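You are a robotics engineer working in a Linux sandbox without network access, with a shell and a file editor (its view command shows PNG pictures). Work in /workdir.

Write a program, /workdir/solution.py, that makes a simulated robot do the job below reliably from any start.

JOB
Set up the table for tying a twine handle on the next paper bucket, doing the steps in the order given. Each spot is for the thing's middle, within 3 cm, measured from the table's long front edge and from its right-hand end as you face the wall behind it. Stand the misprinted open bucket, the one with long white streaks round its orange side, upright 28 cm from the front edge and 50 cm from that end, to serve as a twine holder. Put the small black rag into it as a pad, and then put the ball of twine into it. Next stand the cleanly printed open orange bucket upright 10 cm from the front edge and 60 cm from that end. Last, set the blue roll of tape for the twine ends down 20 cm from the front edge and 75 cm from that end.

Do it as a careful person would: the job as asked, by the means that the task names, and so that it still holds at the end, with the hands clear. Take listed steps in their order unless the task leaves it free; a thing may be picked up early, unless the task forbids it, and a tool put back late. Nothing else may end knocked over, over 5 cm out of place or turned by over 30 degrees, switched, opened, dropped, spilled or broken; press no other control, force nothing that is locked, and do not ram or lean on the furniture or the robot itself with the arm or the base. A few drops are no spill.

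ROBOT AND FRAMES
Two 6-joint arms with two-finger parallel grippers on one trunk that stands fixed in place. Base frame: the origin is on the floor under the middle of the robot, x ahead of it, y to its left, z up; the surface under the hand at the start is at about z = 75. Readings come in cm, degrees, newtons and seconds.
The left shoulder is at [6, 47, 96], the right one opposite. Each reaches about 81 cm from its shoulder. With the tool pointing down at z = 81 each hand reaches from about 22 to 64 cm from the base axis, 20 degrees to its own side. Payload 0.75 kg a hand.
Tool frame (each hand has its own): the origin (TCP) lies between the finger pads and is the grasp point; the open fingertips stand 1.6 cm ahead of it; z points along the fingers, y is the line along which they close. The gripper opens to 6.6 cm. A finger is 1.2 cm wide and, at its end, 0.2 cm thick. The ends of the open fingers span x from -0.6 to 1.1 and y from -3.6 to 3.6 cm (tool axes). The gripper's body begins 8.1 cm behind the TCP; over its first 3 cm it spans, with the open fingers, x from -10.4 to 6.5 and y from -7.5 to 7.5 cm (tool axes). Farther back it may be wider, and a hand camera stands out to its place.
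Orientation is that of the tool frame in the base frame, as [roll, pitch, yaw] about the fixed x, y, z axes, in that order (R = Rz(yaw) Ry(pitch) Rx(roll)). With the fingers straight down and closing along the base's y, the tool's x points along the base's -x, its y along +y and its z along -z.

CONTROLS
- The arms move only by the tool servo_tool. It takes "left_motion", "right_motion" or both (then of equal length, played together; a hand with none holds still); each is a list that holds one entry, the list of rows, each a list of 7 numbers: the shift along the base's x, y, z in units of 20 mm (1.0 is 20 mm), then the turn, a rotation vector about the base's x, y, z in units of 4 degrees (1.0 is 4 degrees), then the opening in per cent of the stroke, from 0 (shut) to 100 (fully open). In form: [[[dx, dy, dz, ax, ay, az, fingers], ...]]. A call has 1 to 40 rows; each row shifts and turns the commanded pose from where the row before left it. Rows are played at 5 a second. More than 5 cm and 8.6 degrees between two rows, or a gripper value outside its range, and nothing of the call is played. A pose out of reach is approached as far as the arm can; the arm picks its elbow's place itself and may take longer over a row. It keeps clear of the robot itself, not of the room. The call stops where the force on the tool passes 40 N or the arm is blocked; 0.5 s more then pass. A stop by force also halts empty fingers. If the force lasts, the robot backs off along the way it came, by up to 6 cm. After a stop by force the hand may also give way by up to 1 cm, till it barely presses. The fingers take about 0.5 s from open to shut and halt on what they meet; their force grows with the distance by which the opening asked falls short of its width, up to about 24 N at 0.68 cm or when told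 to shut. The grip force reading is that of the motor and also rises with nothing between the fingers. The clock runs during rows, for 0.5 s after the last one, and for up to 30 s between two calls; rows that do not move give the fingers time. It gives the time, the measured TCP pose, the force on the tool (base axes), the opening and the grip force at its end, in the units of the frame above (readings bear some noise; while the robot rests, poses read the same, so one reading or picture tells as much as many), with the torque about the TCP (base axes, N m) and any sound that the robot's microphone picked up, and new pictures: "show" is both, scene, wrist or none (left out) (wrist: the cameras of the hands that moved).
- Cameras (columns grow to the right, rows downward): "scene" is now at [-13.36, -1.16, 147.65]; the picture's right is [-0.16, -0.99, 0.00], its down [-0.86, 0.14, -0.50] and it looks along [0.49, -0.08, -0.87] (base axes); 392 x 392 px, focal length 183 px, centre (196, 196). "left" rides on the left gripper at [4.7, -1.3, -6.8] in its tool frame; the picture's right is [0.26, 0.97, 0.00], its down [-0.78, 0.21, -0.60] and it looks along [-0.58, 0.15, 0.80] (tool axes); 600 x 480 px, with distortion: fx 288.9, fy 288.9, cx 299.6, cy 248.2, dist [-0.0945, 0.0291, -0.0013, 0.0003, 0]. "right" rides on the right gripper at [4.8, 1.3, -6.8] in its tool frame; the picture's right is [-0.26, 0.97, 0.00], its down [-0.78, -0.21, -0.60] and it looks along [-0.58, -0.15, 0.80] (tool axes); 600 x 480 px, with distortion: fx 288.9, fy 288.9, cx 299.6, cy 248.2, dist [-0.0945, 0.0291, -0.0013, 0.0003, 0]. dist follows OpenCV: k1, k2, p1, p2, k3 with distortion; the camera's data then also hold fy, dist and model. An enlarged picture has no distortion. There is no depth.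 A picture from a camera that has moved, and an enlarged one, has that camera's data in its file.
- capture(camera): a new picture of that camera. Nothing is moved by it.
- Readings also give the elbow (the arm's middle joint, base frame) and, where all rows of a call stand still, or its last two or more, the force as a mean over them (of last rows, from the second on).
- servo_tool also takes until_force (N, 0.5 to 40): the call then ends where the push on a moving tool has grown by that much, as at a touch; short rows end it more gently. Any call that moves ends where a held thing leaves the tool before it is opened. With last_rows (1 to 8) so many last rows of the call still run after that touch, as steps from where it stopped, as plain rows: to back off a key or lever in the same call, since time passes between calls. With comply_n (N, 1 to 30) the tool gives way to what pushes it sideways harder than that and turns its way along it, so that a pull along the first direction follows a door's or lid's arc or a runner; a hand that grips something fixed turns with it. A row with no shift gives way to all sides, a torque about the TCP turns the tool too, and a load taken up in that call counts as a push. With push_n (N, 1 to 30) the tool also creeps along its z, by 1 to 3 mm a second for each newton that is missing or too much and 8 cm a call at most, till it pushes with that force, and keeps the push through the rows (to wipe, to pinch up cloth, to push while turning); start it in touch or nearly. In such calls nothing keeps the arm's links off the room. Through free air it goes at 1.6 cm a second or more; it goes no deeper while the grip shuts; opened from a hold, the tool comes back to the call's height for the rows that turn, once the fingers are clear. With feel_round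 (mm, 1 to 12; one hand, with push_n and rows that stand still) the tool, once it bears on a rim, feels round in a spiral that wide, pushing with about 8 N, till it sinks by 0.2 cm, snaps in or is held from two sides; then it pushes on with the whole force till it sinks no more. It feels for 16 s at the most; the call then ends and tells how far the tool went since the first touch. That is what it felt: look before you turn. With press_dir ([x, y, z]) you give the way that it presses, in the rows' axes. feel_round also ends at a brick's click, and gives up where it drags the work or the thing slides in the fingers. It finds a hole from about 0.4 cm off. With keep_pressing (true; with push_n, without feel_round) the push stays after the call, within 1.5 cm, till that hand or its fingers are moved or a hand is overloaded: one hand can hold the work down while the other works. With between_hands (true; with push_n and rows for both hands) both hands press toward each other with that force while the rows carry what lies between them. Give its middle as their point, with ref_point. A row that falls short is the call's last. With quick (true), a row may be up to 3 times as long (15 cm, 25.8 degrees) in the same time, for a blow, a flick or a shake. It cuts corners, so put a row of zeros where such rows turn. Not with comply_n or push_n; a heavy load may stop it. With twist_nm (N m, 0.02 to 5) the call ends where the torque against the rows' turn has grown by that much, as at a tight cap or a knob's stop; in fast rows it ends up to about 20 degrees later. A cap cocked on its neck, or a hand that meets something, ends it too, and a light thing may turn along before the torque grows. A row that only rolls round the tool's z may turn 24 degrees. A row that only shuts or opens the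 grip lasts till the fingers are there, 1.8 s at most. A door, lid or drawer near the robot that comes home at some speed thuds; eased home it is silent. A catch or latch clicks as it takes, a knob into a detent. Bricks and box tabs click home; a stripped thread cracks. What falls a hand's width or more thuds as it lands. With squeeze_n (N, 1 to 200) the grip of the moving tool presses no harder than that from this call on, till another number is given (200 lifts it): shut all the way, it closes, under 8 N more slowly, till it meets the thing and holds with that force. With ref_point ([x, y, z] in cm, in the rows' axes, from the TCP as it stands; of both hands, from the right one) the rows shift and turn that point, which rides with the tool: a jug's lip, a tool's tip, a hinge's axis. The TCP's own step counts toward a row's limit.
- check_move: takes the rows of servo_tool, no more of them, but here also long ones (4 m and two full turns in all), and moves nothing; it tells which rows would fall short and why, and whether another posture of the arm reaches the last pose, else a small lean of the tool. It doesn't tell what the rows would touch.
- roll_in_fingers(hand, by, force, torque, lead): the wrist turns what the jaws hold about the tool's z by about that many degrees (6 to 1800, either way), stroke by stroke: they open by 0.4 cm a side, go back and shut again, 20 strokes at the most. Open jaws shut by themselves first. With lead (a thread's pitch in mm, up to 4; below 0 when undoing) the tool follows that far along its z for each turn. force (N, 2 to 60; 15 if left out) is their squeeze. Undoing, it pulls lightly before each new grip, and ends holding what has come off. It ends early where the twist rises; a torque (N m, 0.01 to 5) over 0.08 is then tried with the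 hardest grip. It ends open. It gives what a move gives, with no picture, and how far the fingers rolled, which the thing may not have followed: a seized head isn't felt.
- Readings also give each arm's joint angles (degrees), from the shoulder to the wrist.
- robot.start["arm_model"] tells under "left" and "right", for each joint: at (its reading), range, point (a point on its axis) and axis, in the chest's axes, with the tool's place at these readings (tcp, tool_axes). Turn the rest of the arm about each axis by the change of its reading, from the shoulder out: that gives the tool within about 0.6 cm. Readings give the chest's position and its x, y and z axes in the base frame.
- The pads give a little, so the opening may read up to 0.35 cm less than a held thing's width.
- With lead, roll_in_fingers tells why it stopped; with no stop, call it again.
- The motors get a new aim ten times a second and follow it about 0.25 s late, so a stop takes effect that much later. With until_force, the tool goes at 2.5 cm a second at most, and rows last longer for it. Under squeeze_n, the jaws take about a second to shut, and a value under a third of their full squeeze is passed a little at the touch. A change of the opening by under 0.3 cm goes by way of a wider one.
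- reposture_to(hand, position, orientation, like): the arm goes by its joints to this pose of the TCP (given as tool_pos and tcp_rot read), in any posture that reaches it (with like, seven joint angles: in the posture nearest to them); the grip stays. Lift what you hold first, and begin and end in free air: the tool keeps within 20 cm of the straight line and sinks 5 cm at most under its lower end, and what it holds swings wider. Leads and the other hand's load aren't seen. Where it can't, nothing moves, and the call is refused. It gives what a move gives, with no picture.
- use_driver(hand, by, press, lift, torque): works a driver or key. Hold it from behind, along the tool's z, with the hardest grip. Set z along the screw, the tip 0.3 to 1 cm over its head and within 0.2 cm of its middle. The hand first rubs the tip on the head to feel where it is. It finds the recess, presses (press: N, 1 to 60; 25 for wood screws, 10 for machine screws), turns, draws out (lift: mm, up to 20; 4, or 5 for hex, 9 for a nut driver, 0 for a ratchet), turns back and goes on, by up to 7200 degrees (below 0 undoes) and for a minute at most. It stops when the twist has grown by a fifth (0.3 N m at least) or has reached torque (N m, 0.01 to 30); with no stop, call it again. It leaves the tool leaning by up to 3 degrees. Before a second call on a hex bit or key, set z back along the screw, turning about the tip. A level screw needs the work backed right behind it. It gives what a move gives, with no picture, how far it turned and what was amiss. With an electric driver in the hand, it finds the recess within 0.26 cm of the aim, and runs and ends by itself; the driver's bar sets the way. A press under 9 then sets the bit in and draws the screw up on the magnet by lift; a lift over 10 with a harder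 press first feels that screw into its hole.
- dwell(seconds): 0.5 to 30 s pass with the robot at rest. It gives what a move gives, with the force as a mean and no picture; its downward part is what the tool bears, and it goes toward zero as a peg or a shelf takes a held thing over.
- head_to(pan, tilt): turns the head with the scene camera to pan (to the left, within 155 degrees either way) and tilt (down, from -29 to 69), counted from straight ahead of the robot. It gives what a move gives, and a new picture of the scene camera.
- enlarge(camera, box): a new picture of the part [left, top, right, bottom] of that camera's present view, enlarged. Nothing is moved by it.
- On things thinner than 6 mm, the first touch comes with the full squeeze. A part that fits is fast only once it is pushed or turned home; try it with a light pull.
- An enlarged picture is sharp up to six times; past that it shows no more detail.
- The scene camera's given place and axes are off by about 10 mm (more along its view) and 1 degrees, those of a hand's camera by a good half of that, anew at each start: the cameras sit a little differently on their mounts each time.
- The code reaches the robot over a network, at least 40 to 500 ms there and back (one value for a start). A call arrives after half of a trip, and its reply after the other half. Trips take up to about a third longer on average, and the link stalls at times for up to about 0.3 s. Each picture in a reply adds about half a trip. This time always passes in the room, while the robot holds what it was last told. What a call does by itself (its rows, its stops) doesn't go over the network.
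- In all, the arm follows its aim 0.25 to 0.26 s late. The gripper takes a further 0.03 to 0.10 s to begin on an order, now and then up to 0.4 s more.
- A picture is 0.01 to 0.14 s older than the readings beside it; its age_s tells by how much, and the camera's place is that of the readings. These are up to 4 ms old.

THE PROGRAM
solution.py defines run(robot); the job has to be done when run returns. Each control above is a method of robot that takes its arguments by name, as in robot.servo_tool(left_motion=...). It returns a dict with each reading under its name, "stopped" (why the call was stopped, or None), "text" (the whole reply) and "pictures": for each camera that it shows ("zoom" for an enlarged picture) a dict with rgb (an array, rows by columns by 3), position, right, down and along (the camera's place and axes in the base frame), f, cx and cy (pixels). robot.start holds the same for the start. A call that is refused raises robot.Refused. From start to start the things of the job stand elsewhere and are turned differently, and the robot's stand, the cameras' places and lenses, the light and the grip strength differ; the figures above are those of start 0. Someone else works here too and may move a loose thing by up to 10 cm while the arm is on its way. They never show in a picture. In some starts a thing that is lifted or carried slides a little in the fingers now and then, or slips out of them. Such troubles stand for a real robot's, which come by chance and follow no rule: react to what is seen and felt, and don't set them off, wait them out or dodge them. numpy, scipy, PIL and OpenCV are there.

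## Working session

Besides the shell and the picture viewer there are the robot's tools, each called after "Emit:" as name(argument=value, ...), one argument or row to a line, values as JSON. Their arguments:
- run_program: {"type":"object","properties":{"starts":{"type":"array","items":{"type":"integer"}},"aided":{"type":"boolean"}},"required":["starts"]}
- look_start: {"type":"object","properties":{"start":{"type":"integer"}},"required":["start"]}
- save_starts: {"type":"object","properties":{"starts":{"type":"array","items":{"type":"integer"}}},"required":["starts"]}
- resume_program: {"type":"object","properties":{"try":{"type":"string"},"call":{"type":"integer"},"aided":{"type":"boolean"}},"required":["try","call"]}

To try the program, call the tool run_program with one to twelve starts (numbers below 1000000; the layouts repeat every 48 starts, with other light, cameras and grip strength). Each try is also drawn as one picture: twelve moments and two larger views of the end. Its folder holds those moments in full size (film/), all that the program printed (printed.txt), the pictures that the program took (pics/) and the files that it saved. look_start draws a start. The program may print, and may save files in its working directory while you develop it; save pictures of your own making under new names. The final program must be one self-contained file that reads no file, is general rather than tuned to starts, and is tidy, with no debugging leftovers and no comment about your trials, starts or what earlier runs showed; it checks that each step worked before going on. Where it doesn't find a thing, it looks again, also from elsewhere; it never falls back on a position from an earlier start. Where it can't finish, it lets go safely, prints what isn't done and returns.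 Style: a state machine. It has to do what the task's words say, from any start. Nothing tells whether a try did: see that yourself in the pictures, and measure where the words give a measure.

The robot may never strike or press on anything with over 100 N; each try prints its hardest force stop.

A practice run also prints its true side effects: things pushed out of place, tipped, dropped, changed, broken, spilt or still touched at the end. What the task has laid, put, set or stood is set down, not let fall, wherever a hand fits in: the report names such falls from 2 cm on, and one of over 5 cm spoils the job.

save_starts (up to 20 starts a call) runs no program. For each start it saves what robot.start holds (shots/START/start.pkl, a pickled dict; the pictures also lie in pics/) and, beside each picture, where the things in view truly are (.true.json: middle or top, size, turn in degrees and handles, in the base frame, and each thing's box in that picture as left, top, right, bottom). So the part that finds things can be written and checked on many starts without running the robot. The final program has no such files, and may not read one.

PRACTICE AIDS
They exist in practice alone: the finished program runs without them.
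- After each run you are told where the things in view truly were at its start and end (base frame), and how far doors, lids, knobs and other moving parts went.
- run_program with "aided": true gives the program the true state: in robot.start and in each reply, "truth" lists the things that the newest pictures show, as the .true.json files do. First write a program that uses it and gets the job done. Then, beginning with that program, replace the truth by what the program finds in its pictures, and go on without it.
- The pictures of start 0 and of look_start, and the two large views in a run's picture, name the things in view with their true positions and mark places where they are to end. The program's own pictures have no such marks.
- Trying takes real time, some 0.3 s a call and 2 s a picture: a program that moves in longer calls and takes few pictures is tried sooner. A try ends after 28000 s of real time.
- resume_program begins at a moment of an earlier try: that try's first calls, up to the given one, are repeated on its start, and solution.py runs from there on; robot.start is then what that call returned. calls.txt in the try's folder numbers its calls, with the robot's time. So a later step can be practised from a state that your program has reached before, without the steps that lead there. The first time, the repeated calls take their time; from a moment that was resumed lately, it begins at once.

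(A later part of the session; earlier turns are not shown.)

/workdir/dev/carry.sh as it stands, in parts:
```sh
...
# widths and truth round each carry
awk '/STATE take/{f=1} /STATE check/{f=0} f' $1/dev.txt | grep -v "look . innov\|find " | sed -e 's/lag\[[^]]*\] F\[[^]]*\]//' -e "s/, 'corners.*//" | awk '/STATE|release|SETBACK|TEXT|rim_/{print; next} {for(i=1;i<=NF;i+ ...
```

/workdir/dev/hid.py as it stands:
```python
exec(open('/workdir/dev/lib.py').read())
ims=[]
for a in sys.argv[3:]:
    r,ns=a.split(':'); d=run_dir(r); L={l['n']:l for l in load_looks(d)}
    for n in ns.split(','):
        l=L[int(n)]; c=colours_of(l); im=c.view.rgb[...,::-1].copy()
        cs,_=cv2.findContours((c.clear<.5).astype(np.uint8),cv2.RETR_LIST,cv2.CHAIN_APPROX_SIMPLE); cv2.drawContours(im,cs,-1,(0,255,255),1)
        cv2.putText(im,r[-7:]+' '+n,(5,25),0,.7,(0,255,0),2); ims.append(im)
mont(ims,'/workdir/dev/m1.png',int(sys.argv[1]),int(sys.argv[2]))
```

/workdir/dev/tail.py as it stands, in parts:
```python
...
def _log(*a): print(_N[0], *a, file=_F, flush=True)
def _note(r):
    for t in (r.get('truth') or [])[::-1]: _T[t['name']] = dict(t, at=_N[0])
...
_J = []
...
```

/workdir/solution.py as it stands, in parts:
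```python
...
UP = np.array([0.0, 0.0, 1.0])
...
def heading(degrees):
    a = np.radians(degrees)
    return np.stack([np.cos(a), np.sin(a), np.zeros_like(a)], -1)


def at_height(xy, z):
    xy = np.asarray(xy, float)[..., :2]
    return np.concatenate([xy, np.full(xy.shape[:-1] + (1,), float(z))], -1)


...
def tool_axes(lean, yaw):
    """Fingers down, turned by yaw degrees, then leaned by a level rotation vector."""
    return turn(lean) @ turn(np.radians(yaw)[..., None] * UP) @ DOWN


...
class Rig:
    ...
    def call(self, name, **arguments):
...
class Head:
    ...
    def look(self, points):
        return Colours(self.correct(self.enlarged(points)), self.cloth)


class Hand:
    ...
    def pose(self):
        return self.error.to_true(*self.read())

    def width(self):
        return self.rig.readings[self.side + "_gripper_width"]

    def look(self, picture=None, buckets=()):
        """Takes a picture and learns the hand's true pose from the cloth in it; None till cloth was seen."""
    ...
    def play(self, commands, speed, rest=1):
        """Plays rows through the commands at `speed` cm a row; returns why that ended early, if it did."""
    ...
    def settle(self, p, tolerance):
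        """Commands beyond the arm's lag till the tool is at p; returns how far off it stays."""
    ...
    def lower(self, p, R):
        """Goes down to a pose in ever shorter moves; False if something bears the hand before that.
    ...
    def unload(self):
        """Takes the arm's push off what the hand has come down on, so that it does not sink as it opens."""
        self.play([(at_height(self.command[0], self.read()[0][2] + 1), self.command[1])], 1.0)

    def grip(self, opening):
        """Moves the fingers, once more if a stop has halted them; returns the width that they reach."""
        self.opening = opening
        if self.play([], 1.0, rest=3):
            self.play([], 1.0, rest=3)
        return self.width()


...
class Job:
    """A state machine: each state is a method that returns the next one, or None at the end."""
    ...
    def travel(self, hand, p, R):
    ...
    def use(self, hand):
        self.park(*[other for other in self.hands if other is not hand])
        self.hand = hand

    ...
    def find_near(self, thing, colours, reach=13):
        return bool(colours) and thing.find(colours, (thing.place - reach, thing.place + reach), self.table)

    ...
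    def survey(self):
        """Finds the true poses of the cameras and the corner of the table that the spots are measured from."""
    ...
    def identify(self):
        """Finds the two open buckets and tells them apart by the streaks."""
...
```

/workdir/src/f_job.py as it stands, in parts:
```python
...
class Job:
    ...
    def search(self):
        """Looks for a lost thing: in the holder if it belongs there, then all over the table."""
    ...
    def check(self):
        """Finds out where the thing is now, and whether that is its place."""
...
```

```bash
cd /workdir; f(){ grep -v "look . innov" | sed -e "s/, 'corners.*//" | cut -c1-170; }; awk '/STATE reach ball/{f=1} f' runs/018_start4/dev.txt | f | head -48; echo; awk '/STATE reach mis/{f=1} f' runs/018_start5/dev.txt | f | head -26; grep -B3 -A4 "force" runs/018_start5/dev.txt | f
```

```text
58 STATE reach ball of twine {'at': 58, 'centre': [51.3, 8.1, 78.6], 'tilt': 0}
58    plan ball of twine left 27 [28.  -5.2] 5.2s
59   l p[49.46 14.57 96.49] ln15 yw15 lag[-0.21  0.4   0.03] F[-21.4, 14.4, -6.5] w6.6 t109.6   
60    find ball of twine: True [50.2  9.1]  err[-1.1  1. ] at60 z78.6 tilt0
61   l p[49.74 11.98 87.84] ln15 yw15 lag[-0.32  0.4   0.07] F[-18.2, 12.9, -0.5] w6.6 t112.1   
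62    find ball of twine: True [54.4 14. ]  err[-1.   0.8] at62 z78.6 tilt0
62 STATE reach ball of twine {'at': 62, 'centre': [55.4, 13.2, 78.6], 'tilt': 0}
62    plan ball of twine left 490 [28.  -5.2] 5.6s
63   l p[50.61 16.52 94.49] ln13 yw-15 lag[-0.12 -0.09 -2.06] F[7.5, -5.3, -4.7] w6.6 t120.2   
64    find ball of twine: True [55.9 15.8]  err[-0.9  0.9] at64 z78.6 tilt0
64 STATE reach ball of twine {'at': 64, 'centre': [56.8, 14.9, 78.6], 'tilt': 0}
64    plan ball of twine left 448 [28.  -5.2] 5.0s
65   l p[51.75 18.32 94.81] ln13 yw-45 lag[-0.3   0.19 -1.74] F[-5.6, 2.9, -8.1] w6.6 t127.5   
66    find ball of twine: True [55.8 15.8]  err[-1.   0.9] at66 z78.6 tilt0
67   l p[53.75 17.23 88.05] ln15 yw-45 lag[-0.17  0.33  0.2 ] F[-5.4, 4.6, 4.1] w6.6 t130.1   
68    find ball of twine: True [55.9 15.8]  err[-0.9  0.9] at68 z78.6 tilt0
68 STATE take ball of twine {'at': 68, 'centre': [56.8, 14.9, 78.6], 'tilt': 0}
69   l p[54.01 17.03 85.68] ln15 yw-45 lag[-0.29  0.19  0.33] F[-5.7, 2.8, 4.5] w6.6 t132.0   
70   l p[54.3  16.96 83.37] ln14 yw-45 lag[-0.52  0.52 -0.09] F[-18.2, 12.0, 2.6] w6.6 t133.4   
71   l p[54.73 16.65 82.12] ln14 yw-45 lag[-0.48  0.5   0.09] F[-13.7, 9.2, 4.2] w6.6 t134.6   
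72   l p[55.54 16.07 82.05] ln15 yw-45 lag[-0.29  0.5   0.09] F[-22.5, 14.9, 2.7] w6.6 t135.6   
73   l p[55.46 15.95 81.97] ln14 yw-45 lag[-0.37  0.38 -0.  ] F[-5.5, 4.5, 3.1] w5.17 t137.0 HELD[-1.02 -0.44  3.72] z78.6 tl0  
74   l p[54.53 16.49 82.36] ln11 yw-45 lag[-0.93  0.56 -3.12] F[-3.6, 1.1, -10.6] w5.15 t139.0 HELD[-1.06 -0.41  3.63] z79.0 tl2  
74 STATE carry ball of twine {'at': 74, 'centre': [55.5, 15.0, 79.0], 'tilt': 2}
75   l p[ 54.43  16.49 100.21] ln17 yw-45 lag[-0.09 -0.01 -2.8 ] F[15.5, -8.9, -1.3] w5.15 t143.2 HELD[-1.01 -0.36  3.78] z96.9 tl5  
76   l p[27.35 -4.66 86.98] ln15 yw-45 lag[-0.09  0.26  0.41] F[1.1, -4.4, 5.5] w5.15 t151.0 HELD[-0.82 -0.65  3.57] z83.7 tl2  
77 STATE put ball of twine {'at': 77, 'centre': [28.2, -6.2, 83.7], 'tilt': 2}
78   l p[26.95 -4.34 85.76] ln15 yw-46 lag[-0.16  0.31  0.32] F[1.0, -4.0, 5.1] w5.15 t152.5 HELD[-1.07 -0.47  3.74] z82.4 tl2  
79   l p[27.09 -4.34 83.53] ln15 yw-45 lag[-0.21  0.47  0.08] F[-2.3, 6.7, 3.5] w5.15 t153.9 HELD[-1.14 -0.47  3.72] z80.2 tl2  
80   l p[27.16 -4.29 81.96] ln14 yw-45 lag[-0.28  0.63 -0.  ] F[-7.1, 21.4, 5.0] w5.15 t155.1 HELD[-1.09 -0.5   3.71] z78.6 tl1  
81   l p[27.17 -4.31 82.08] ln14 yw-45 lag[-0.27  0.61 -0.48] F[-7.9, 20.8, -1.1] w5.15 t156.1 HELD[-1.06 -0.5   3.73] z78.7 tl1  
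82   l p[27.17 -4.21 82.06] ln14 yw-45 lag[-0.26  0.69 -0.99] F[-5.8, 13.8, -2.5] w5.15 t157.0 HELD[-1.09 -0.51  3.7 ] z78.7 tl1  
83   l p[27.13 -4.16 82.25] ln14 yw-45 lag[-0.3   0.82 -1.3 ] F[-6.1, 14.1, -2.6] w5.15 t158.0 HELD[-1.11 -0.46  3.68] z78.9 tl1  
84   l p[27.15 -4.19 82.29] ln14 yw-45 lag[-0.28  0.79 -0.96] F[-6.1, 15.4, -2.0] w5.15 t159.0 HELD[-1.06 -0.45  3.72] z78.9 tl1  
84    before release {'at': 84, 'centre': [28.3, -5.7, 78.9], 'tilt': 1}
85   l p[27.13 -4.21 82.3 ] ln14 yw-45 lag[-0.3   0.77 -0.95] F[0.0, 0.6, 0.1] w6.6 t160.8   
86   l p[27.08 -4.06 82.79] ln13 yw-45 lag[-0.35  0.92 -2.27] F[0.6, -0.1, -7.5] w6.6 t162.1   
87   l p[27.15 -4.15 83.74] ln13 yw-45 lag[-0.32  0.98 -2.64] F[-0.1, 1.8, -8.8] w6.6 t163.2   
88   l p[27.1  -4.26 83.92] ln13 yw-45 lag[-0.37  0.87 -2.46] F[0.1, -1.0, -8.1] w4.0 t164.6   
89   l p[26.05 -3.22 90.78] ln11 yw-46 lag[-0.09  0.54 -2.64] F[-0.6, 2.4, -9.2] w4.0 t167.0   
89 STATE check ball of twine {'at': 89, 'centre': [28.5, -5.5, 78.6], 'tilt': 0}
90    find ball of twine: True [27.6 -4.5]  err[-0.9  1. ] at90 z78.6 tilt0
90 STATE choose ball of twine {'at': 90, 'centre': [28.5, -5.5, 78.6], 'tilt': 0}
91   l p[ 26.13  35.92 111.64] ln1 yw-0 lag[ 0.14 -0.08 -0.36] F[0.9, -2.4, -9.7] w4.0 t171.6   
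92    find misprinted bucket: True [46.8 -7.5]  err[-0.9  1. ] at92 z82.2 tilt0
92    find clean bucket: True [33.4 14.3]  err[-1.  1.] at92 z82.2 tilt0
92    find ball of twine: True [27.5 -4.6]  err[-1.   0.9] at92 z78.6 tilt0
92    find tape: True [54.3 25.8]  err[-1.1  0.9] at92 z76.2 tilt0

22 STATE reach misprinted bucket {'at': 22, 'centre': [29.0, 3.0, 82.2], 'tilt': 0}
22    plan misprinted bucket left 115 [48.9  0.8] 1.6s
23   l p[24.64 10.72 99.06] ln3 yw-150 lag[-0.17  0.31 -1.28] F[-1.1, 2.3, -9.4] w4.59 t52.7   
24   look l NO CLOTH
24    find misprinted bucket: True [29.1  2. ]  err[ 0.1 -1. ] at24 z82.2 tilt0
25   l p[24.47  9.86 93.76] ln5 yw-150 lag[-0.18  0.15  0.39] F[1.0, -4.4, 5.5] w4.59 t55.3   
26   look l NO CLOTH
26    find misprinted bucket: True [29.   1.7]  err[-0.  -1.3] at26 z82.2 tilt0
26 STATE take misprinted bucket {'at': 26, 'centre': [29.0, 3.0, 82.2], 'tilt': 0}
27   l p[24.47  9.62 91.32] ln4 yw-150 lag[-0.14  0.12  0.47] F[0.7, -3.3, 5.7] w4.59 t57.7   
28   l p[24.6   9.31 89.27] ln5 yw-150 lag[-0.13  0.13  0.39] F[2.0, -2.6, 6.2] w4.59 t59.3   
29   l p[24.72  9.1  87.74] ln5 yw-150 lag[-0.1   0.15  0.34] F[1.6, -2.7, 5.2] w4.59 t60.7   
30   l p[24.72  9.09 87.2 ] ln4 yw-150 lag[-0.23  0.36  0.14] F[-2.4, 4.3, 3.8] w4.59 t61.9   
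31   l p[24.74  9.02 87.16] ln4 yw-150 lag[-0.34  0.49 -0.1 ] F[-6.6, 13.3, -0.5] w4.59 t63.1   
32   l p[24.79  8.97 87.37] ln4 yw-150 lag[-0.4   0.57 -0.13] F[-7.8, 12.8, -2.5] w4.59 t64.3   
33   look l NO CLOTH
33     rim_share 0.24593421391078404
33 SETBACK the wall of the misprinted bucket is not between the fingers
33 STATE recover misprinted bucket {'at': 33, 'centre': [29.0, 3.0, 82.2], 'tilt': 0}
33    before release {'at': 33, 'centre': [29.0, 3.0, 82.2], 'tilt': 0}
34   l p[24.83  8.92 87.4 ] ln4 yw-150 lag[-0.36  0.52 -0.1 ] F[-6.2, 10.3, -0.3] w4.59 t66.2   
35   l p[24.4   9.61 98.92] ln1 yw-150 lag[-0.26  0.25 -1.49] F[-2.2, 1.1, -9.5] w4.59 t69.2   
36   l p[ 24.64   9.27 100.72] ln2 yw-150 lag[-0.28  0.17 -1.17] F[-3.4, 4.6, -8.9] w4.59 t70.5   
36 STATE check misprinted bucket {'at': 36, 'centre': [29.0, 3.0, 82.2], 'tilt': 0}
37   look l NO CLOTH
37    find misprinted bucket: True [29.1  2. ]  err[ 0.1 -1. ] at37 z82.2 tilt0
151 STATE put tape {'at': 151, 'centre': [39.8, 27.4, 78.4], 'tilt': 4}
152   l p[45.26 25.66 76.82] ln4 yw-95 lag[-0.32  0.26  0.57] F[-11.3, 5.9, 14.3] w1.53 t310.0 HELD[ 0.92 -5.12  0.66] z76.5 tl3  
152    before release {'at': 152, 'centre': [40.2, 27.0, 76.5], 'tilt': 3}
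153    TEXT ['stops so far: 1, the hardest at 40 N', 'stopped in row 1 (left hand): the force on the tool passed its limit at 40 N (the readings are from after the stop);
153   l p[45.02 25.58 76.81] ln4 yw-94 lag[0. 0. 0.] F[-1.8, 0.1, 3.2] w3.94 t311.0   stopped in row 1 (left hand): the force on the tool passed its limit at 40 N (the re
154    TEXT ['stops so far: 1, the hardest at 40 N']
154   l p[44.89 25.59 76.83] ln5 yw-94 lag[-0.13  0.01  0.02] F[-0.8, -0.7, 4.6] w4.59 t312.6   
155    TEXT ['stops so far: 1, the hardest at 40 N']
155   l p[45.15 25.56 87.17] ln6 yw-94 lag[-0.22 -0.02 -1.34] F[-3.6, 1.3, -8.6] w4.66 t315.3   
```

```bash
cd /workdir; f(){ grep -v "look . innov" | sed -e "s/, 'corners.*//" | cut -c1-190; }; awk '$1>=93 && $1<=108' runs/018_start4/dev.txt | f; echo; awk '$1>=65 && $1<=73' runs/018_start6/dev.txt | f; python3 dev/hid.py 3 500 018_start5:24,26,33; sed -n '102,105p' runs/018_start4/calls.txt | cut -c1-300
```

```text
93   r p[25.41 -6.   97.06] ln7 yw0 lag[-0.18 -0.46  0.07] F[-6.0, -14.6, -3.3] w6.6 t177.8   
94    find ball of twine: True [27.5 -4.5]  err[-1.  1.] at94 z78.6 tilt0
95   r p[26.39 -5.03 88.67] ln8 yw0 lag[-0.29 -0.06  0.63] F[1.2, 4.2, 6.0] w6.6 t180.3   
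96    find ball of twine: True [27.5 -4.5]  err[-1.  1.] at96 z78.6 tilt0
96 STATE take ball of twine {'at': 96, 'centre': [28.5, -5.5, 78.6], 'tilt': 0}
97   r p[26.58 -4.93 86.14] ln8 yw1 lag[-0.24 -0.04  0.6 ] F[0.5, 4.6, 5.2] w6.6 t182.4   
98   r p[26.81 -4.9  84.01] ln8 yw0 lag[-0.3  -0.12  0.44] F[-3.9, -5.9, 2.8] w6.6 t183.8   
99   r p[27.07 -4.79 82.73] ln8 yw0 lag[-0.25 -0.09  0.64] F[-0.4, 1.7, 5.7] w6.6 t185.2   
100   r p[27.19 -4.75 82.14] ln8 yw0 lag[-0.41 -0.17  0.67] F[-5.8, -10.5, 4.9] w6.6 t186.2   
101   r p[27.4  -4.71 82.02] ln8 yw0 lag[-0.2  -0.13  0.55] F[0.0, 0.5, 5.5] w5.17 t187.6 HELD[-0.85 -1.51  3.47] z78.6 tl1  
102   r p[27.05 -5.63 83.88] ln7 yw1 lag[-0.37 -0.91 -1.7 ] F[1.4, 1.1, -10.4] w5.17 t189.6 HELD[-0.82 -1.46  3.47] z80.5 tl3  
103   r p[27.53 -4.48 85.36] ln8 yw0 lag[-0.25 -0.7  -0.82] F[-1.0, -2.6, -3.8] w0.0 t191.3 HELD[-0.29 -0.82  6.83] z78.6 tl0  
103 SETBACK the ball of twine is not in the fingers
103 STATE recover ball of twine {'at': 103, 'centre': [28.7, -5.0, 78.6], 'tilt': 0}
103    before release {'at': 103, 'centre': [28.7, -5.0, 78.6], 'tilt': 0}
104   r p[27.51 -4.41 85.44] ln8 yw0 lag[-0.27 -0.63 -0.74] F[0.5, 0.2, -2.7] w6.6 t192.9   
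105   r p[27.49 -4.54 86.4 ] ln7 yw0 lag[-0.32 -0.75 -1.59] F[-2.6, -2.5, -8.6] w6.6 t194.0   
106   r p[27.61 -4.36 87.18] ln7 yw-0 lag[-0.23 -0.7  -1.64] F[-0.3, -2.4, -8.8] w6.6 t195.0   
107   r p[27.59 -4.34 87.23] ln7 yw0 lag[-0.25 -0.68 -1.59] F[-0.1, -2.4, -9.2] w4.0 t196.4   
108   r p[27.22 -4.91 91.88] ln6 yw0 lag[-0.01 -0.45 -1.57] F[0.1, -1.9, -8.4] w4.0 t198.2   

65   l p[56.89 10.25 81.57] ln29 yw-45 lag[-0.47  0.48 -0.16] F[-17.4, 14.8, 4.2] w6.61 t135.7   
66   l p[57.73  9.63 81.81] ln29 yw-45 lag[-0.32  0.5  -0.13] F[-19.7, 15.3, 2.5] w6.61 t136.9   
67   l p[57.68  9.52 81.77] ln29 yw-45 lag[-0.36  0.39 -0.17] F[-3.7, 2.6, 3.9] w5.46 t138.5 HELD[0.77 0.22 3.21] z78.6 tl1  
68   l p[56.77 10.15 81.86] ln26 yw-46 lag[-0.93  0.67 -3.42] F[-0.4, 0.2, -9.8] w5.32 t140.6 HELD[0.75 0.22 3.16] z78.7 tl2  
68 STATE carry ball of twine {'at': 68, 'centre': [57.5, 9.9, 78.7], 'tilt': 2}
69   l p[56.72 10.21 99.61] ln27 yw-46 lag[-0.06  0.07 -3.4 ] F[1.2, -0.8, -7.9] w5.32 t145.2 HELD[0.7  0.34 3.15] z96.5 tl1  
70   l p[29.86 -7.57 86.61] ln30 yw-45 lag[-0.14  0.22  0.22] F[2.3, -3.9, 5.5] w4.97 t153.0 HELD[0.76 0.25 3.62] z83.1 tl3  
71 STATE put ball of twine {'at': 71, 'centre': [31.0, -8.0, 83.1], 'tilt': 3}
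72   l p[29.75 -7.38 83.47] ln30 yw-45 lag[-0.21  0.28  0.19] F[1.4, -4.1, 4.9] w4.93 t155.6 HELD[0.63 0.16 3.65] z80.0 tl3  
73   l p[29.81 -7.32 82.16] ln30 yw-45 lag[-0.19  0.47  0.38] F[-5.2, 13.9, 7.0] w4.93 t156.9 HELD[0.68 0.12 3.61] z78.7 tl4  
102 189.6 s servo_tool
103 191.3 s servo_tool
104 192.9 s servo_tool
105 194.0 s servo_tool
```

View /workdir/dev/m1.png

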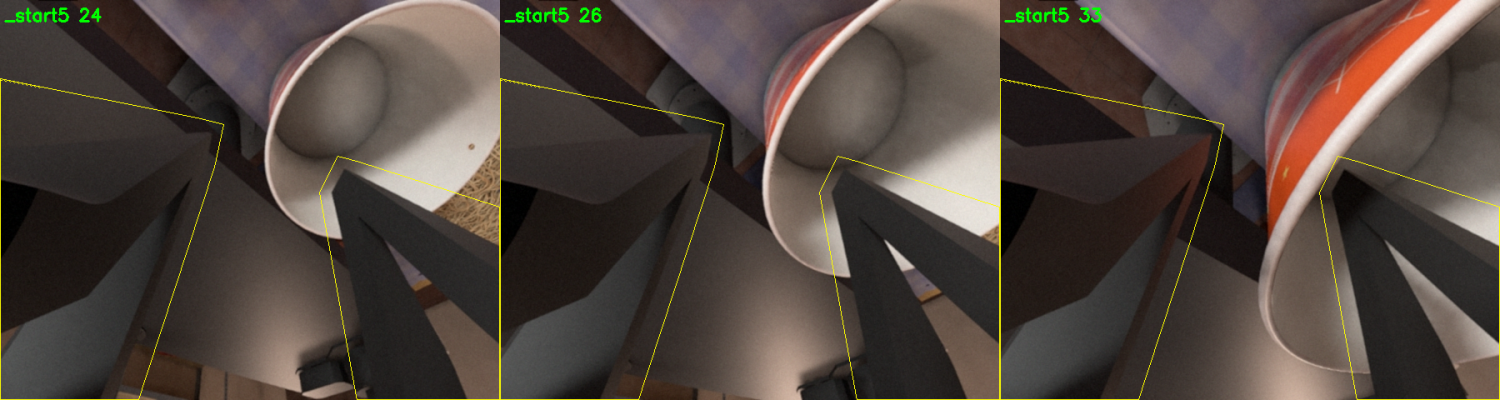

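```bash
cd /workdir; cat > dev/x3.py <<'E'
def run(robot):
    _note(robot.start); j = Job(robot); _J.append(j); j.survey(); j.identify()
    b = j.table.things[2]; h = j.hands[1]; j.use(h); j.thing = b
    for d, lean, sq in ((1.82, 28, 200), (1.82, 28, 12), (1.5, 28, 200), (1.82, 12, 200), (1.82, 28, 200), (1.5, 28, 12)):
        R = tool_axes(np.radians(lean) * heading(-126.), np.array(-45.))
        def grip_at(d): return at_height(b.place, 78.7) - R @ (0.28, 0, 1.58 + d)
        h.opening = 100
        j.travel(h, grip_at(9), R); j.find_near(b, h.look())
        p = grip_at(d); h.lower(p + .6 * UP, R); h.settle(p, .2)
        h.opening = 0; h.rig.call('servo_tool', left_motion=[[[0, 0, 0, 0, 0, 0, 0]] * 6], squeeze_n=sq)
        ws = [h.width()]; c = h.command; up = c[0] + 7 * UP, c[1]
        far = up[0] + [-9, -6, 0], c[1]
        h.play([up], 1.0); ws.append(h.width())
        for _ in range(5):
            for q in (far, up):
                h.play([q], 1.6); ws.append(h.width())
        h.look()
        _log('##', d, lean, sq, ws)
        if h.width() > 1: h.lower(p + .6 * UP, R); h.unload()
        h.opening = 100; h.rig.call('servo_tool', left_motion=[[[0, 0, 0, 0, 0, 0, 100]] * 4], squeeze_n=200)
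        h.settle(h.pose()[0] + 1.8 * UP, .5); _log('## shed', h.grip(60)); h.grip(100)
        h.play([(h.command[0] + 6 * UP, h.command[1])], 1.5); j.find_near(b, h.look())
    _log('END')
E
cat src/*.py dev/tail.py dev/x3.py > solution.py
```

```text
(no output)
```

Emit:
run_program(
  starts=[3,1],
  aided=true,
)

```text
start 3: the program ran to its end; ended at 300 s after 187 calls; force stops 0; side effects: none; picture: runs/019_start3/film.png
truly, at the start (base frame, cm): misprinted bucket middle [34.0, -7.0, 82.2], turned -90.0 degrees; work table middle [61.4, 61.4, 37.5], turned -90.0 degrees; rag middle [65.3, -33.0, 76.3], its own corners [[63.6, -28.7, 76.4], [66.0, -38.3, 76.4], [65.5, -37.7, 75.3], [63.1, -28.0, 75.3]], 33% lying open; ball of twine middle [58.2, 8.9, 78.6], turned -147.0 degrees; blank bucket middle [33.3, 13.3, 82.2], turned 176.0 degrees; masking tape middle [54.5, 23.8, 76.2], turned -98.0 degrees; finished bucket middle [42.0, 47.9, 96.1], turned 60.0 degrees; finished bucket middle [42.0, 47.9, 95.2], turned 50.0 degrees; finished bucket middle [42.0, 47.9, 94.3], turned 70.0 degrees; finished bucket middle [42.0, 47.9, 93.5], turned 40.0 degrees; finished bucket middle [42.0, 47.9, 92.6], turned 80.0 degrees; finished bucket middle [42.0, 47.9, 91.7], turned 60.0 degrees; finished bucket middle [42.0, 47.9, 90.8], turned 30.0 degrees; finished bucket middle [42.0, 47.9, 90.0], turned 70.0 degrees; twine length middle [40.1, -21.6, 75.1]; finished bucket middle [42.0, 47.9, 89.1], turned 50.0 degrees
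truly, at the end (base frame, cm): misprinted bucket middle [33.5, -7.5, 82.2], turned -89.0 degrees; work table middle [61.4, 61.4, 37.5], turned -90.0 degrees; rag middle [65.3, -33.0, 76.3], its own corners [[63.6, -28.7, 76.4], [66.0, -38.3, 76.4], [65.5, -37.7, 75.3], [63.1, -28.0, 75.3]], 33% lying open; ball of twine middle [56.0, 6.3, 78.6], turned -143.0 degrees; blank bucket middle [33.3, 13.3, 82.2], turned 176.0 degrees; masking tape middle [54.5, 23.8, 76.2], turned -98.0 degrees; twine length middle [47.0, -22.2, 76.1]; twine length middle [47.4, -22.4, 76.0]; twine length middle [40.6, -38.6, 76.9]; twine length middle [41.0, -32.5, 77.4]; twine length middle [40.8, -39.1, 76.9]; twine length middle [40.9, -37.1, 76.8]; twine length middle [39.3, -30.1, 77.3]; twine length middle [40.8, -36.6, 76.7]; twine length middle [39.3, -34.4, 76.5]; twine length middle [38.4, -35.8, 76.1]

start 1: the program ran to its end; ended at 365 s after 189 calls; force stops 0; side effects: none; picture: runs/019_start1/film.png
truly, at the start (base frame, cm): misprinted bucket middle [29.0, -2.0, 82.2], turned -90.0 degrees; work table middle [56.4, 66.4, 37.5], turned -90.0 degrees; rag middle [60.3, -28.0, 76.3], its own corners [[58.6, -23.6, 76.4], [61.0, -33.3, 76.4], [60.5, -32.6, 75.3], [58.1, -23.0, 75.3]], 33% lying open; ball of twine middle [53.7, 12.3, 78.6], turned -124.0 degrees; blank bucket middle [31.5, 18.2, 82.2], turned -20.0 degrees; masking tape middle [55.4, 29.9, 76.2], turned 99.0 degrees; twine length middle [35.1, -16.6, 75.1]; twine length middle [38.3, -19.2, 75.8]; twine length middle [38.3, -21.6, 76.8]; twine length middle [38.9, -19.4, 75.8]; twine length middle [34.3, -25.1, 77.3]; twine length middle [33.2, -24.3, 76.7]; twine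 length middle [42.0, -17.2, 76.1]; twine length middle [33.4, -24.5, 76.6]; twine length middle [33.4, -24.6, 76.5]; twine length middle [42.4, -17.3, 76.0]
truly, at the end (base frame, cm): misprinted bucket middle [29.0, -2.0, 82.2], turned -90.0 degrees; work table middle [56.4, 66.4, 37.5], turned -90.0 degrees; rag middle [60.3, -28.0, 76.3], its own corners [[58.6, -23.6, 76.4], [61.0, -33.3, 76.4], [60.5, -32.6, 75.3], [58.1, -23.0, 75.3]], 33% lying open; ball of twine middle [53.6, 10.5, 78.6], turned -170.0 degrees; blank bucket middle [31.5, 18.2, 82.2], turned -20.0 degrees; masking tape middle [55.4, 29.9, 76.2], turned 99.0 degrees; twine length middle [37.6, -40.1, 77.1]; twine length middle [35.6, -33.6, 76.9]; twine length middle [35.9, -34.1, 76.9]; twine length middle [42.0, -17.2, 76.1]; twine length middle [42.4, -17.3, 76.0]; twine length middle [35.9, -32.0, 76.8]; twine length middle [39.7, -42.0, 77.1]; twine length middle [35.8, -31.6, 76.7]; twine length middle [35.5, -32.8, 76.4]; twine length middle [36.0, -32.4, 76.5]
```

```bash
cd /workdir; grep '##' runs/019_*/dev.txt | cut -c1-170
```

```text
runs/019_start1/dev.txt:28 ## 1.82 28 200 [5.24, 5.21, 5.21, 5.21, 5.01, 5.01, 5.01, 5.01, 5.01, 5.01, 5.01, 4.87]
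runs/019_start1/dev.txt:35 ## shed 3.95
runs/019_start1/dev.txt:57 ## 1.82 28 12 [5.77, 5.71, 5.71, 5.71, 5.71, 5.71, 5.71, 5.71, 5.46, 5.46, 5.46, 5.46]
runs/019_start1/dev.txt:64 ## shed 4.0
runs/019_start1/dev.txt:86 ## 1.5 28 200 [5.24, 5.24, 5.24, 5.24, 4.96, 4.79, 4.79, 4.79, 4.79, 4.79, 4.79, 4.79]
runs/019_start1/dev.txt:93 ## shed 3.98
runs/019_start1/dev.txt:115 ## 1.82 12 200 [5.15, 5.15, 5.15, 5.15, 5.15, 5.15, 5.15, 5.15, 5.15, 5.15, 5.15, 5.15]
runs/019_start1/dev.txt:123 ## shed 4.0
runs/019_start1/dev.txt:145 ## 1.82 28 200 [5.07, 5.07, 5.07, 5.07, 5.07, 5.07, 5.07, 5.07, 5.07, 5.07, 5.07, 5.07]
runs/019_start1/dev.txt:153 ## shed 3.95
runs/019_start1/dev.txt:178 ## 1.5 28 12 [6.05, 5.99, 5.99, 5.96, 5.96, 5.96, 5.96, 5.96, 5.85, 5.85, 5.85, 5.85]
runs/019_start1/dev.txt:186 ## shed 4.0
runs/019_start3/dev.txt:28 ## 1.82 28 200 [5.15, 5.15, 5.15, 5.15, 5.15, 4.99, 4.72, 4.54, 4.54, 4.54, 4.54, 4.54]
runs/019_start3/dev.txt:35 ## shed 3.94
runs/019_start3/dev.txt:57 ## 1.82 28 12 [5.81, 5.71, 5.71, 5.71, 5.71, 5.71, 4.18, 1.06, 0.0, 0.0, 0.0, 0.0]
runs/019_start3/dev.txt:61 ## shed 4.0
runs/019_start3/dev.txt:86 ## 1.5 28 200 [5.51, 5.51, 5.51, 5.51, 5.51, 5.45, 5.45, 5.45, 5.45, 5.45, 5.45, 5.45]
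runs/019_start3/dev.txt:93 ## shed 4.93
runs/019_start3/dev.txt:115 ## 1.82 12 200 [5.27, 5.27, 5.11, 5.11, 5.11, 5.11, 5.11, 5.11, 5.11, 5.11, 5.11, 5.11]
runs/019_start3/dev.txt:123 ## shed 4.0
runs/019_start3/dev.txt:145 ## 1.82 28 200 [5.22, 5.24, 5.24, 5.26, 5.24, 5.24, 5.24, 5.24, 5.24, 5.24, 5.24, 5.24]
runs/019_start3/dev.txt:152 ## shed 4.84
runs/019_start3/dev.txt:177 ## 1.5 28 12 [6.07, 6.05, 6.05, 6.05, 6.05, 6.05, 6.05, 6.05, 6.05, 6.05, 6.05, 6.05]
runs/019_start3/dev.txt:184 ## shed 4.84
```

```bash
cd /workdir; f(){ grep -v "look . innov" | sed -e "s/, 'corners.*//" | cut -c1-150; }; awk '($1>=68 && $1<=74) || ($1>=86 && $1<=96) || ($1>=146 && $1<=155) || ($1>=178 && $1<=186)' runs/019_start3/dev.txt | f
```

```text
68   l p[55.26  7.67 82.85] ln28 yw-45 lag[0.14 0.09 0.32] F[-14.5, 14.0, 4.3] w6.61 t109.9   
69   l p[55.53  6.58 81.97] ln28 yw-45 lag[0.24 0.12 0.42] F[-18.3, 16.7, 3.5] w6.61 t111.1   
70   l p[55.56  6.48 81.89] ln29 yw-45 lag[0.49 0.12 0.76] F[-7.0, 7.4, 7.4] w6.61 t112.1   
71   l p[55.58  6.39 81.73] ln29 yw-45 lag[0.75 0.03 0.95] F[7.6, -4.2, 7.4] w6.61 t113.1   
72   l p[55.44  6.57 81.19] ln29 yw-45 lag[0.87 0.11 0.6 ] F[16.0, -12.5, 5.9] w6.61 t114.1   
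73   l p[55.36  6.61 81.1 ] ln29 yw-45 lag[0.93 0.25 0.14] F[15.8, -10.1, 2.1] w6.61 t115.1   
86 ## 1.5 28 200 [5.51, 5.51, 5.51, 5.51, 5.51, 5.45, 5.45, 5.45, 5.45, 5.45, 5.45, 5.45]
87   l p[54.92  6.32 85.42] ln28 yw-45 lag[ 0.2  -0.12  0.43] F[2.9, -3.5, 5.4] w5.45 t143.3 HELD[0.07 0.18 2.85] z82.9 tl3  
88   l p[55.14  6.39 83.39] ln28 yw-45 lag[ 0.09 -0.06  0.37] F[-1.5, 0.4, 4.7] w5.45 t144.8 HELD[0.03 0.27 2.84] z80.9 tl3  
89   l p[55.36  6.5  81.77] ln28 yw-45 lag[0.06 0.03 0.23] F[-4.2, 2.1, 4.6] w5.45 t146.0 HELD[0.02 0.24 2.82] z79.3 tl3  
90   l p[55.11  6.71 81.66] ln27 yw-45 lag[-0.18  0.25 -1.13] F[-13.6, 11.4, -1.4] w5.45 t147.2 HELD[0.02 0.2  2.88] z79.1 tl2  
92   l p[55.03  6.9  82.06] ln26 yw-45 lag[-0.24  0.44 -2.55] F[-4.1, 3.5, -7.8] w6.61 t150.0   
93   l p[55.01  6.82 82.2 ] ln26 yw-45 lag[-0.26  0.36 -2.41] F[2.6, -1.8, -0.2] w4.93 t151.4   
93 ## shed 4.93
94   l p[55.03  6.8  82.3 ] ln26 yw-45 lag[-0.24  0.34 -2.31] F[3.6, -3.2, -4.6] w6.61 t152.8   
95   l p[55.14  6.69 87.68] ln26 yw-45 lag[-0.1   0.27 -2.94] F[0.0, 0.0, -9.5] w6.61 t154.4   
96    find ball of twine: True [56.1  6. ]  err[-0.2 -0.2] at96 z78.6 tilt0
146   l p[55.09  6.79 85.84] ln28 yw-45 lag[ 0.12 -0.14  0.54] F[3.3, -3.4, 4.3] w5.24 t239.0 HELD[0.28 0.19 3.55] z82.6 tl2  
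147   l p[55.17  6.83 83.79] ln28 yw-45 lag[ 0.14 -0.11  0.47] F[3.1, -3.3, 5.2] w5.24 t240.4 HELD[0.23 0.18 3.52] z80.6 tl2  
148   l p[55.22  6.83 82.33] ln28 yw-45 lag[ 0.14 -0.12  0.51] F[1.3, -2.0, 4.6] w5.24 t241.6 HELD[0.28 0.28 3.55] z79.1 tl2  
149   l p[54.95  7.09 82.14] ln27 yw-45 lag[-0.12  0.15 -1.22] F[2.4, -2.6, -3.1] w5.24 t242.8 HELD[0.36 0.21 3.59] z78.8 tl1  
151   l p[54.68  7.48 82.21] ln26 yw-45 lag[-0.37  0.55 -2.99] F[-0.3, 0.2, -9.6] w6.61 t245.6   
152   l p[54.79  7.48 82.5 ] ln26 yw-45 lag[-0.26  0.54 -2.69] F[11.6, -9.9, -6.4] w4.84 t247.0   
152 ## shed 4.84
153   l p[54.8   7.45 82.57] ln26 yw-45 lag[-0.25  0.51 -2.62] F[-0.2, 1.5, -8.3] w6.55 t248.4   
154   l p[54.85  7.38 88.24] ln25 yw-45 lag[-0.07  0.41 -2.85] F[-0.7, 1.1, -9.7] w6.55 t250.0   
155    find ball of twine: True [56.  6.]  err[-0.2 -0.3] at155 z78.6 tilt0
178   l p[54.87  6.76 85.58] ln29 yw-45 lag[ 0.17 -0.11  0.57] F[3.0, -1.6, 5.5] w6.05 t288.7 HELD[-0.   -0.09  2.82] z83.1 tl2  
179   l p[55.08  6.7  83.55] ln29 yw-45 lag[ 0.15 -0.1   0.52] F[2.5, -4.2, 4.1] w6.05 t290.1 HELD[ 0.07 -0.05  2.86] z81.0 tl2  
180   l p[55.17  6.76 81.89] ln28 yw-45 lag[ 0.06 -0.01  0.34] F[-2.3, 1.8, 4.2] w6.05 t291.5 HELD[-0.01 -0.08  2.83] z79.4 tl1  
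181   l p[54.86  7.02 81.7 ] ln27 yw-45 lag[-0.23  0.26 -1.21] F[-10.3, 8.7, -3.7] w6.05 t292.7 HELD[0.01 0.02 2.81] z79.2 tl1  
183   l p[54.76  7.07 82.29] ln26 yw-45 lag[-0.31  0.31 -2.44] F[0.6, -1.4, -7.5] w6.61 t295.5   
184   l p[54.79  7.02 82.42] ln26 yw-45 lag[-0.28  0.26 -2.31] F[5.0, -5.9, -0.6] w4.84 t296.9   
184 ## shed 4.84
185   l p[54.81  7.02 82.48] ln26 yw-45 lag[-0.26  0.26 -2.25] F[9.2, -8.7, -7.0] w6.55 t298.3   
186   l p[55.    6.83 87.89] ln26 yw-45 lag[ 0.    0.09 -2.82] F[-0.8, 1.0, -8.5] w6.55 t299.9   
```

```bash
cd /workdir; for s in 1 3; do awk '/HELD/{ match($0,/HELD\[[^]]*\]/); h=substr($0,RSTART,RLENGTH); for(i=1;i<=NF;i++) if($i ~ /^w[0-9]/) w=$i; if (w!=lw) printf "%s:%s %s  ", $1, w, h; lw=w} /## 1/{print ""; lw=""}' runs/019_start$s/dev.txt | cut -c1-260; done;  awk '($1>=66 && $1<=75)' runs/019_start1/dev.txt | cut -c1-150
```

```text
17:w5.21 HELD[-0.68 -0.34  3.82]  20:w5.01 HELD[-0.69 -0.47  3.9 ]  27:w4.87 HELD[-0.72 -0.44  4.25]  
29:w4.84 HELD[-0.74 -0.45  4.25]  32:w4.82 HELD[-0.97 -0.55  4.28]  46:w5.71 HELD[-0.47 -0.2   3.72]  53:w5.46 HELD[-0.25 -0.32  3.88]  
58:w5.46 HELD[-0.35 -0.26  4.07]  61:w5.43 HELD[-0.46 -0.29  4.17]  75:w5.24 HELD[-0.79 -0.35  3.63]  78:w4.96 HELD[-0.66 -0.52  3.84]  79:w4.79 HELD[-0.75 -0.42  4.22]  
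87:w4.79 HELD[-0.7  -0.42  4.22]  104:w5.15 HELD[-0.71 -0.67  3.57]  
116:w5.15 HELD[-0.81 -0.72  3.58]  117:w4.82 HELD[-0.65 -0.72  4.08]  118:w4.79 HELD[-0.65 -0.8   4.09]  119:w4.82 HELD[-0.73 -0.67  4.03]  134:w5.07 HELD[-1.05 -0.57  4.08]  
146:w5.07 HELD[-1.01 -0.52  4.05]  148:w5.04 HELD[-0.97 -0.56  4.08]  167:w5.99 HELD[-0.98 -0.37  3.2 ]  169:w5.96 HELD[-0.99 -0.34  3.35]  174:w5.85 HELD[-0.84 -0.37  3.43]  
179:w5.85 HELD[-0.86 -0.31  3.62]  
17:w5.15 HELD[0.24 0.14 3.44]  21:w4.99 HELD[0.28 0.11 3.59]  22:w4.72 HELD[0.54 0.17 3.94]  23:w4.54 HELD[0.52 0.21 4.17]  
29:w4.52 HELD[0.49 0.18 4.18]  32:w4.5 HELD[0.35 0.18 4.22]  46:w5.71 HELD[-0.05  0.05  3.48]  51:w4.18 HELD[1.83 0.48 8.36]  52:w1.06 HELD[ 4.29 -3.24  9.26]  53:w0.0 HELD[1.1  6.83 9.05]  
75:w5.51 HELD[-0.02  0.15  2.71]  79:w5.45 HELD[0.04 0.16 2.84]  
87:w5.45 HELD[0.07 0.18 2.85]  104:w5.27 HELD[0.58 0.17 3.2 ]  105:w5.11 HELD[0.64 0.24 3.35]  
116:w5.11 HELD[0.58 0.16 3.41]  134:w5.24 HELD[0.3  0.2  3.57]  136:w5.26 HELD[0.16 0.23 3.53]  137:w5.24 HELD[0.35 0.33 3.6 ]  
146:w5.24 HELD[0.28 0.19 3.55]  166:w6.05 HELD[ 0.07 -0.09  2.89]  
178:w6.05 HELD[-0.   -0.09  2.82]  
66   l p[52.05 13.59 88.21] ln25 yw-46 lag[-0.52  0.41 -2.79] F[-2.1, 0.0, -10.1] w6.61 t131.1   
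67   look l innov[ 0.01 -0.    0.03] [-0.05 -0.   -0.  ]
67    find ball of twine: True [53.7 12.2]  err[-0.5  0.8] at67 z78.6 tilt0
68   l p[49.44 15.33 86.31] ln26 yw-45 lag[-0.39  0.41 -1.88] F[17.8, -12.6, -5.0] w6.61 t133.7   
69   look l innov[ 0.01 -0.03 -0.01] [-0.03 -0.03 -0.  ]
69    find ball of twine: True [53.9 12.1]  err[-0.3  0.7] at69 z78.6 tilt0
70   l p[50.31 14.62 83.86] ln26 yw-45 lag[-0.56  0.38 -0.14] F[-14.1, 10.8, 3.2] w6.61 t136.7   
71   l p[51.44 13.88 82.49] ln27 yw-46 lag[-0.58  0.5  -0.12] F[-13.2, 12.0, 4.5] w6.61 t138.4   
72   l p[52.46 13.31 81.55] ln27 yw-46 lag[-0.43  0.57 -0.01] F[-14.6, 14.0, 3.8] w6.61 t140.1   
73   l p[52.9  12.76 81.58] ln28 yw-45 lag[-0.44  0.55  0.02] F[-16.6, 14.1, 3.6] w6.61 t141.4   
75   l p[52.56 12.81 85.49] ln25 yw-45 lag[-0.7   0.64 -3.08] F[-1.9, 0.2, -10.7] w5.24 t146.3 HELD[-0.79 -0.35  3.63] z82.5 tl2  
```

```bash
cd /workdir; cat > dev/rel.py <<'E'
import sys,re,glob
for d in sorted(sum([glob.glob(f'/workdir/runs/{a}*') for a in sys.argv[1:]],[])):
    out=[]; th=None; rel=None
    for l in open(d+'/dev.txt'):
        m=re.search(r'STATE put (\w+)',l)
        if m: th=m[1][:4]
        m=re.search(r"before release.*?'centre': \[([^\]]*)\]",l)
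        if m and th:
            rel=[float(x) for x in m[1].split(',')]; c=re.search(r"corners': (\[\[.*\]\])",l); low=min(q[2] for q in eval(c[1])) if c else None
        m=re.search(r"STATE check.*?'centre': \[([^\]]*)\]",l)
        if m and rel:
            e=[float(x) for x in m[1].split(',')]; out.append(f"{th} {rel[2]}>{e[2]}"+(f' low{low}' if low else '')); rel=None; th=None
    print(d.split('/')[-1],' | '.join(out))
E
python3 dev/rel.py 016 018
```

```text
016_start0 misp 82.3>82.2 | rag 80.4>77.0 low77.5 | ball 79.4>78.6 | ball 82.0>80.5 | clea 82.2>82.2 | tape 76.2>76.2
016_start12 misp 82.3>82.2 | rag 76.4>76.1 low75.3
016_start2 misp 82.3>82.2 | rag 76.6>76.2 low75.3
016_start3 misp 82.2>82.2 | rag 80.3>77.0 low76.2 | ball 78.6>78.6 | ball 81.4>80.4 | clea 82.3>82.2 | tape 76.2>76.2
018_start1 misp 82.3>82.2 | rag 80.8>77.1 low77.4 | ball 82.5>80.3 | clea 82.2>82.2 | tape 76.2>76.2
018_start12 misp 82.3>82.2 | rag 83.6>77.6 low79.2 | ball 82.4>80.6 | clea 82.2>82.2 | tape 76.5>76.2
018_start2 misp 82.2>82.2 | rag 82.1>77.7 low78.1 | ball 81.3>80.4 | clea 82.2>82.2 | tape 76.2>76.2
018_start4 misp 82.3>82.2 | rag 80.2>77.2 low77.3 | ball 78.9>78.6 | ball 81.7>80.8 | clea 82.2>82.2 | tape 76.2>76.2
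018_start5 misp 82.2>82.2 | rag 82.6>77.7 low79.3 | ball 81.1>80.6 | clea 82.2>82.2 | tape 76.5>76.2
018_start6 misp 82.2>82.2 | rag 80.7>77.5 low76.4 | ball 78.7>78.6 | ball 82.5>80.1 | clea 82.2>82.2 | tape 76.2>76.2
```

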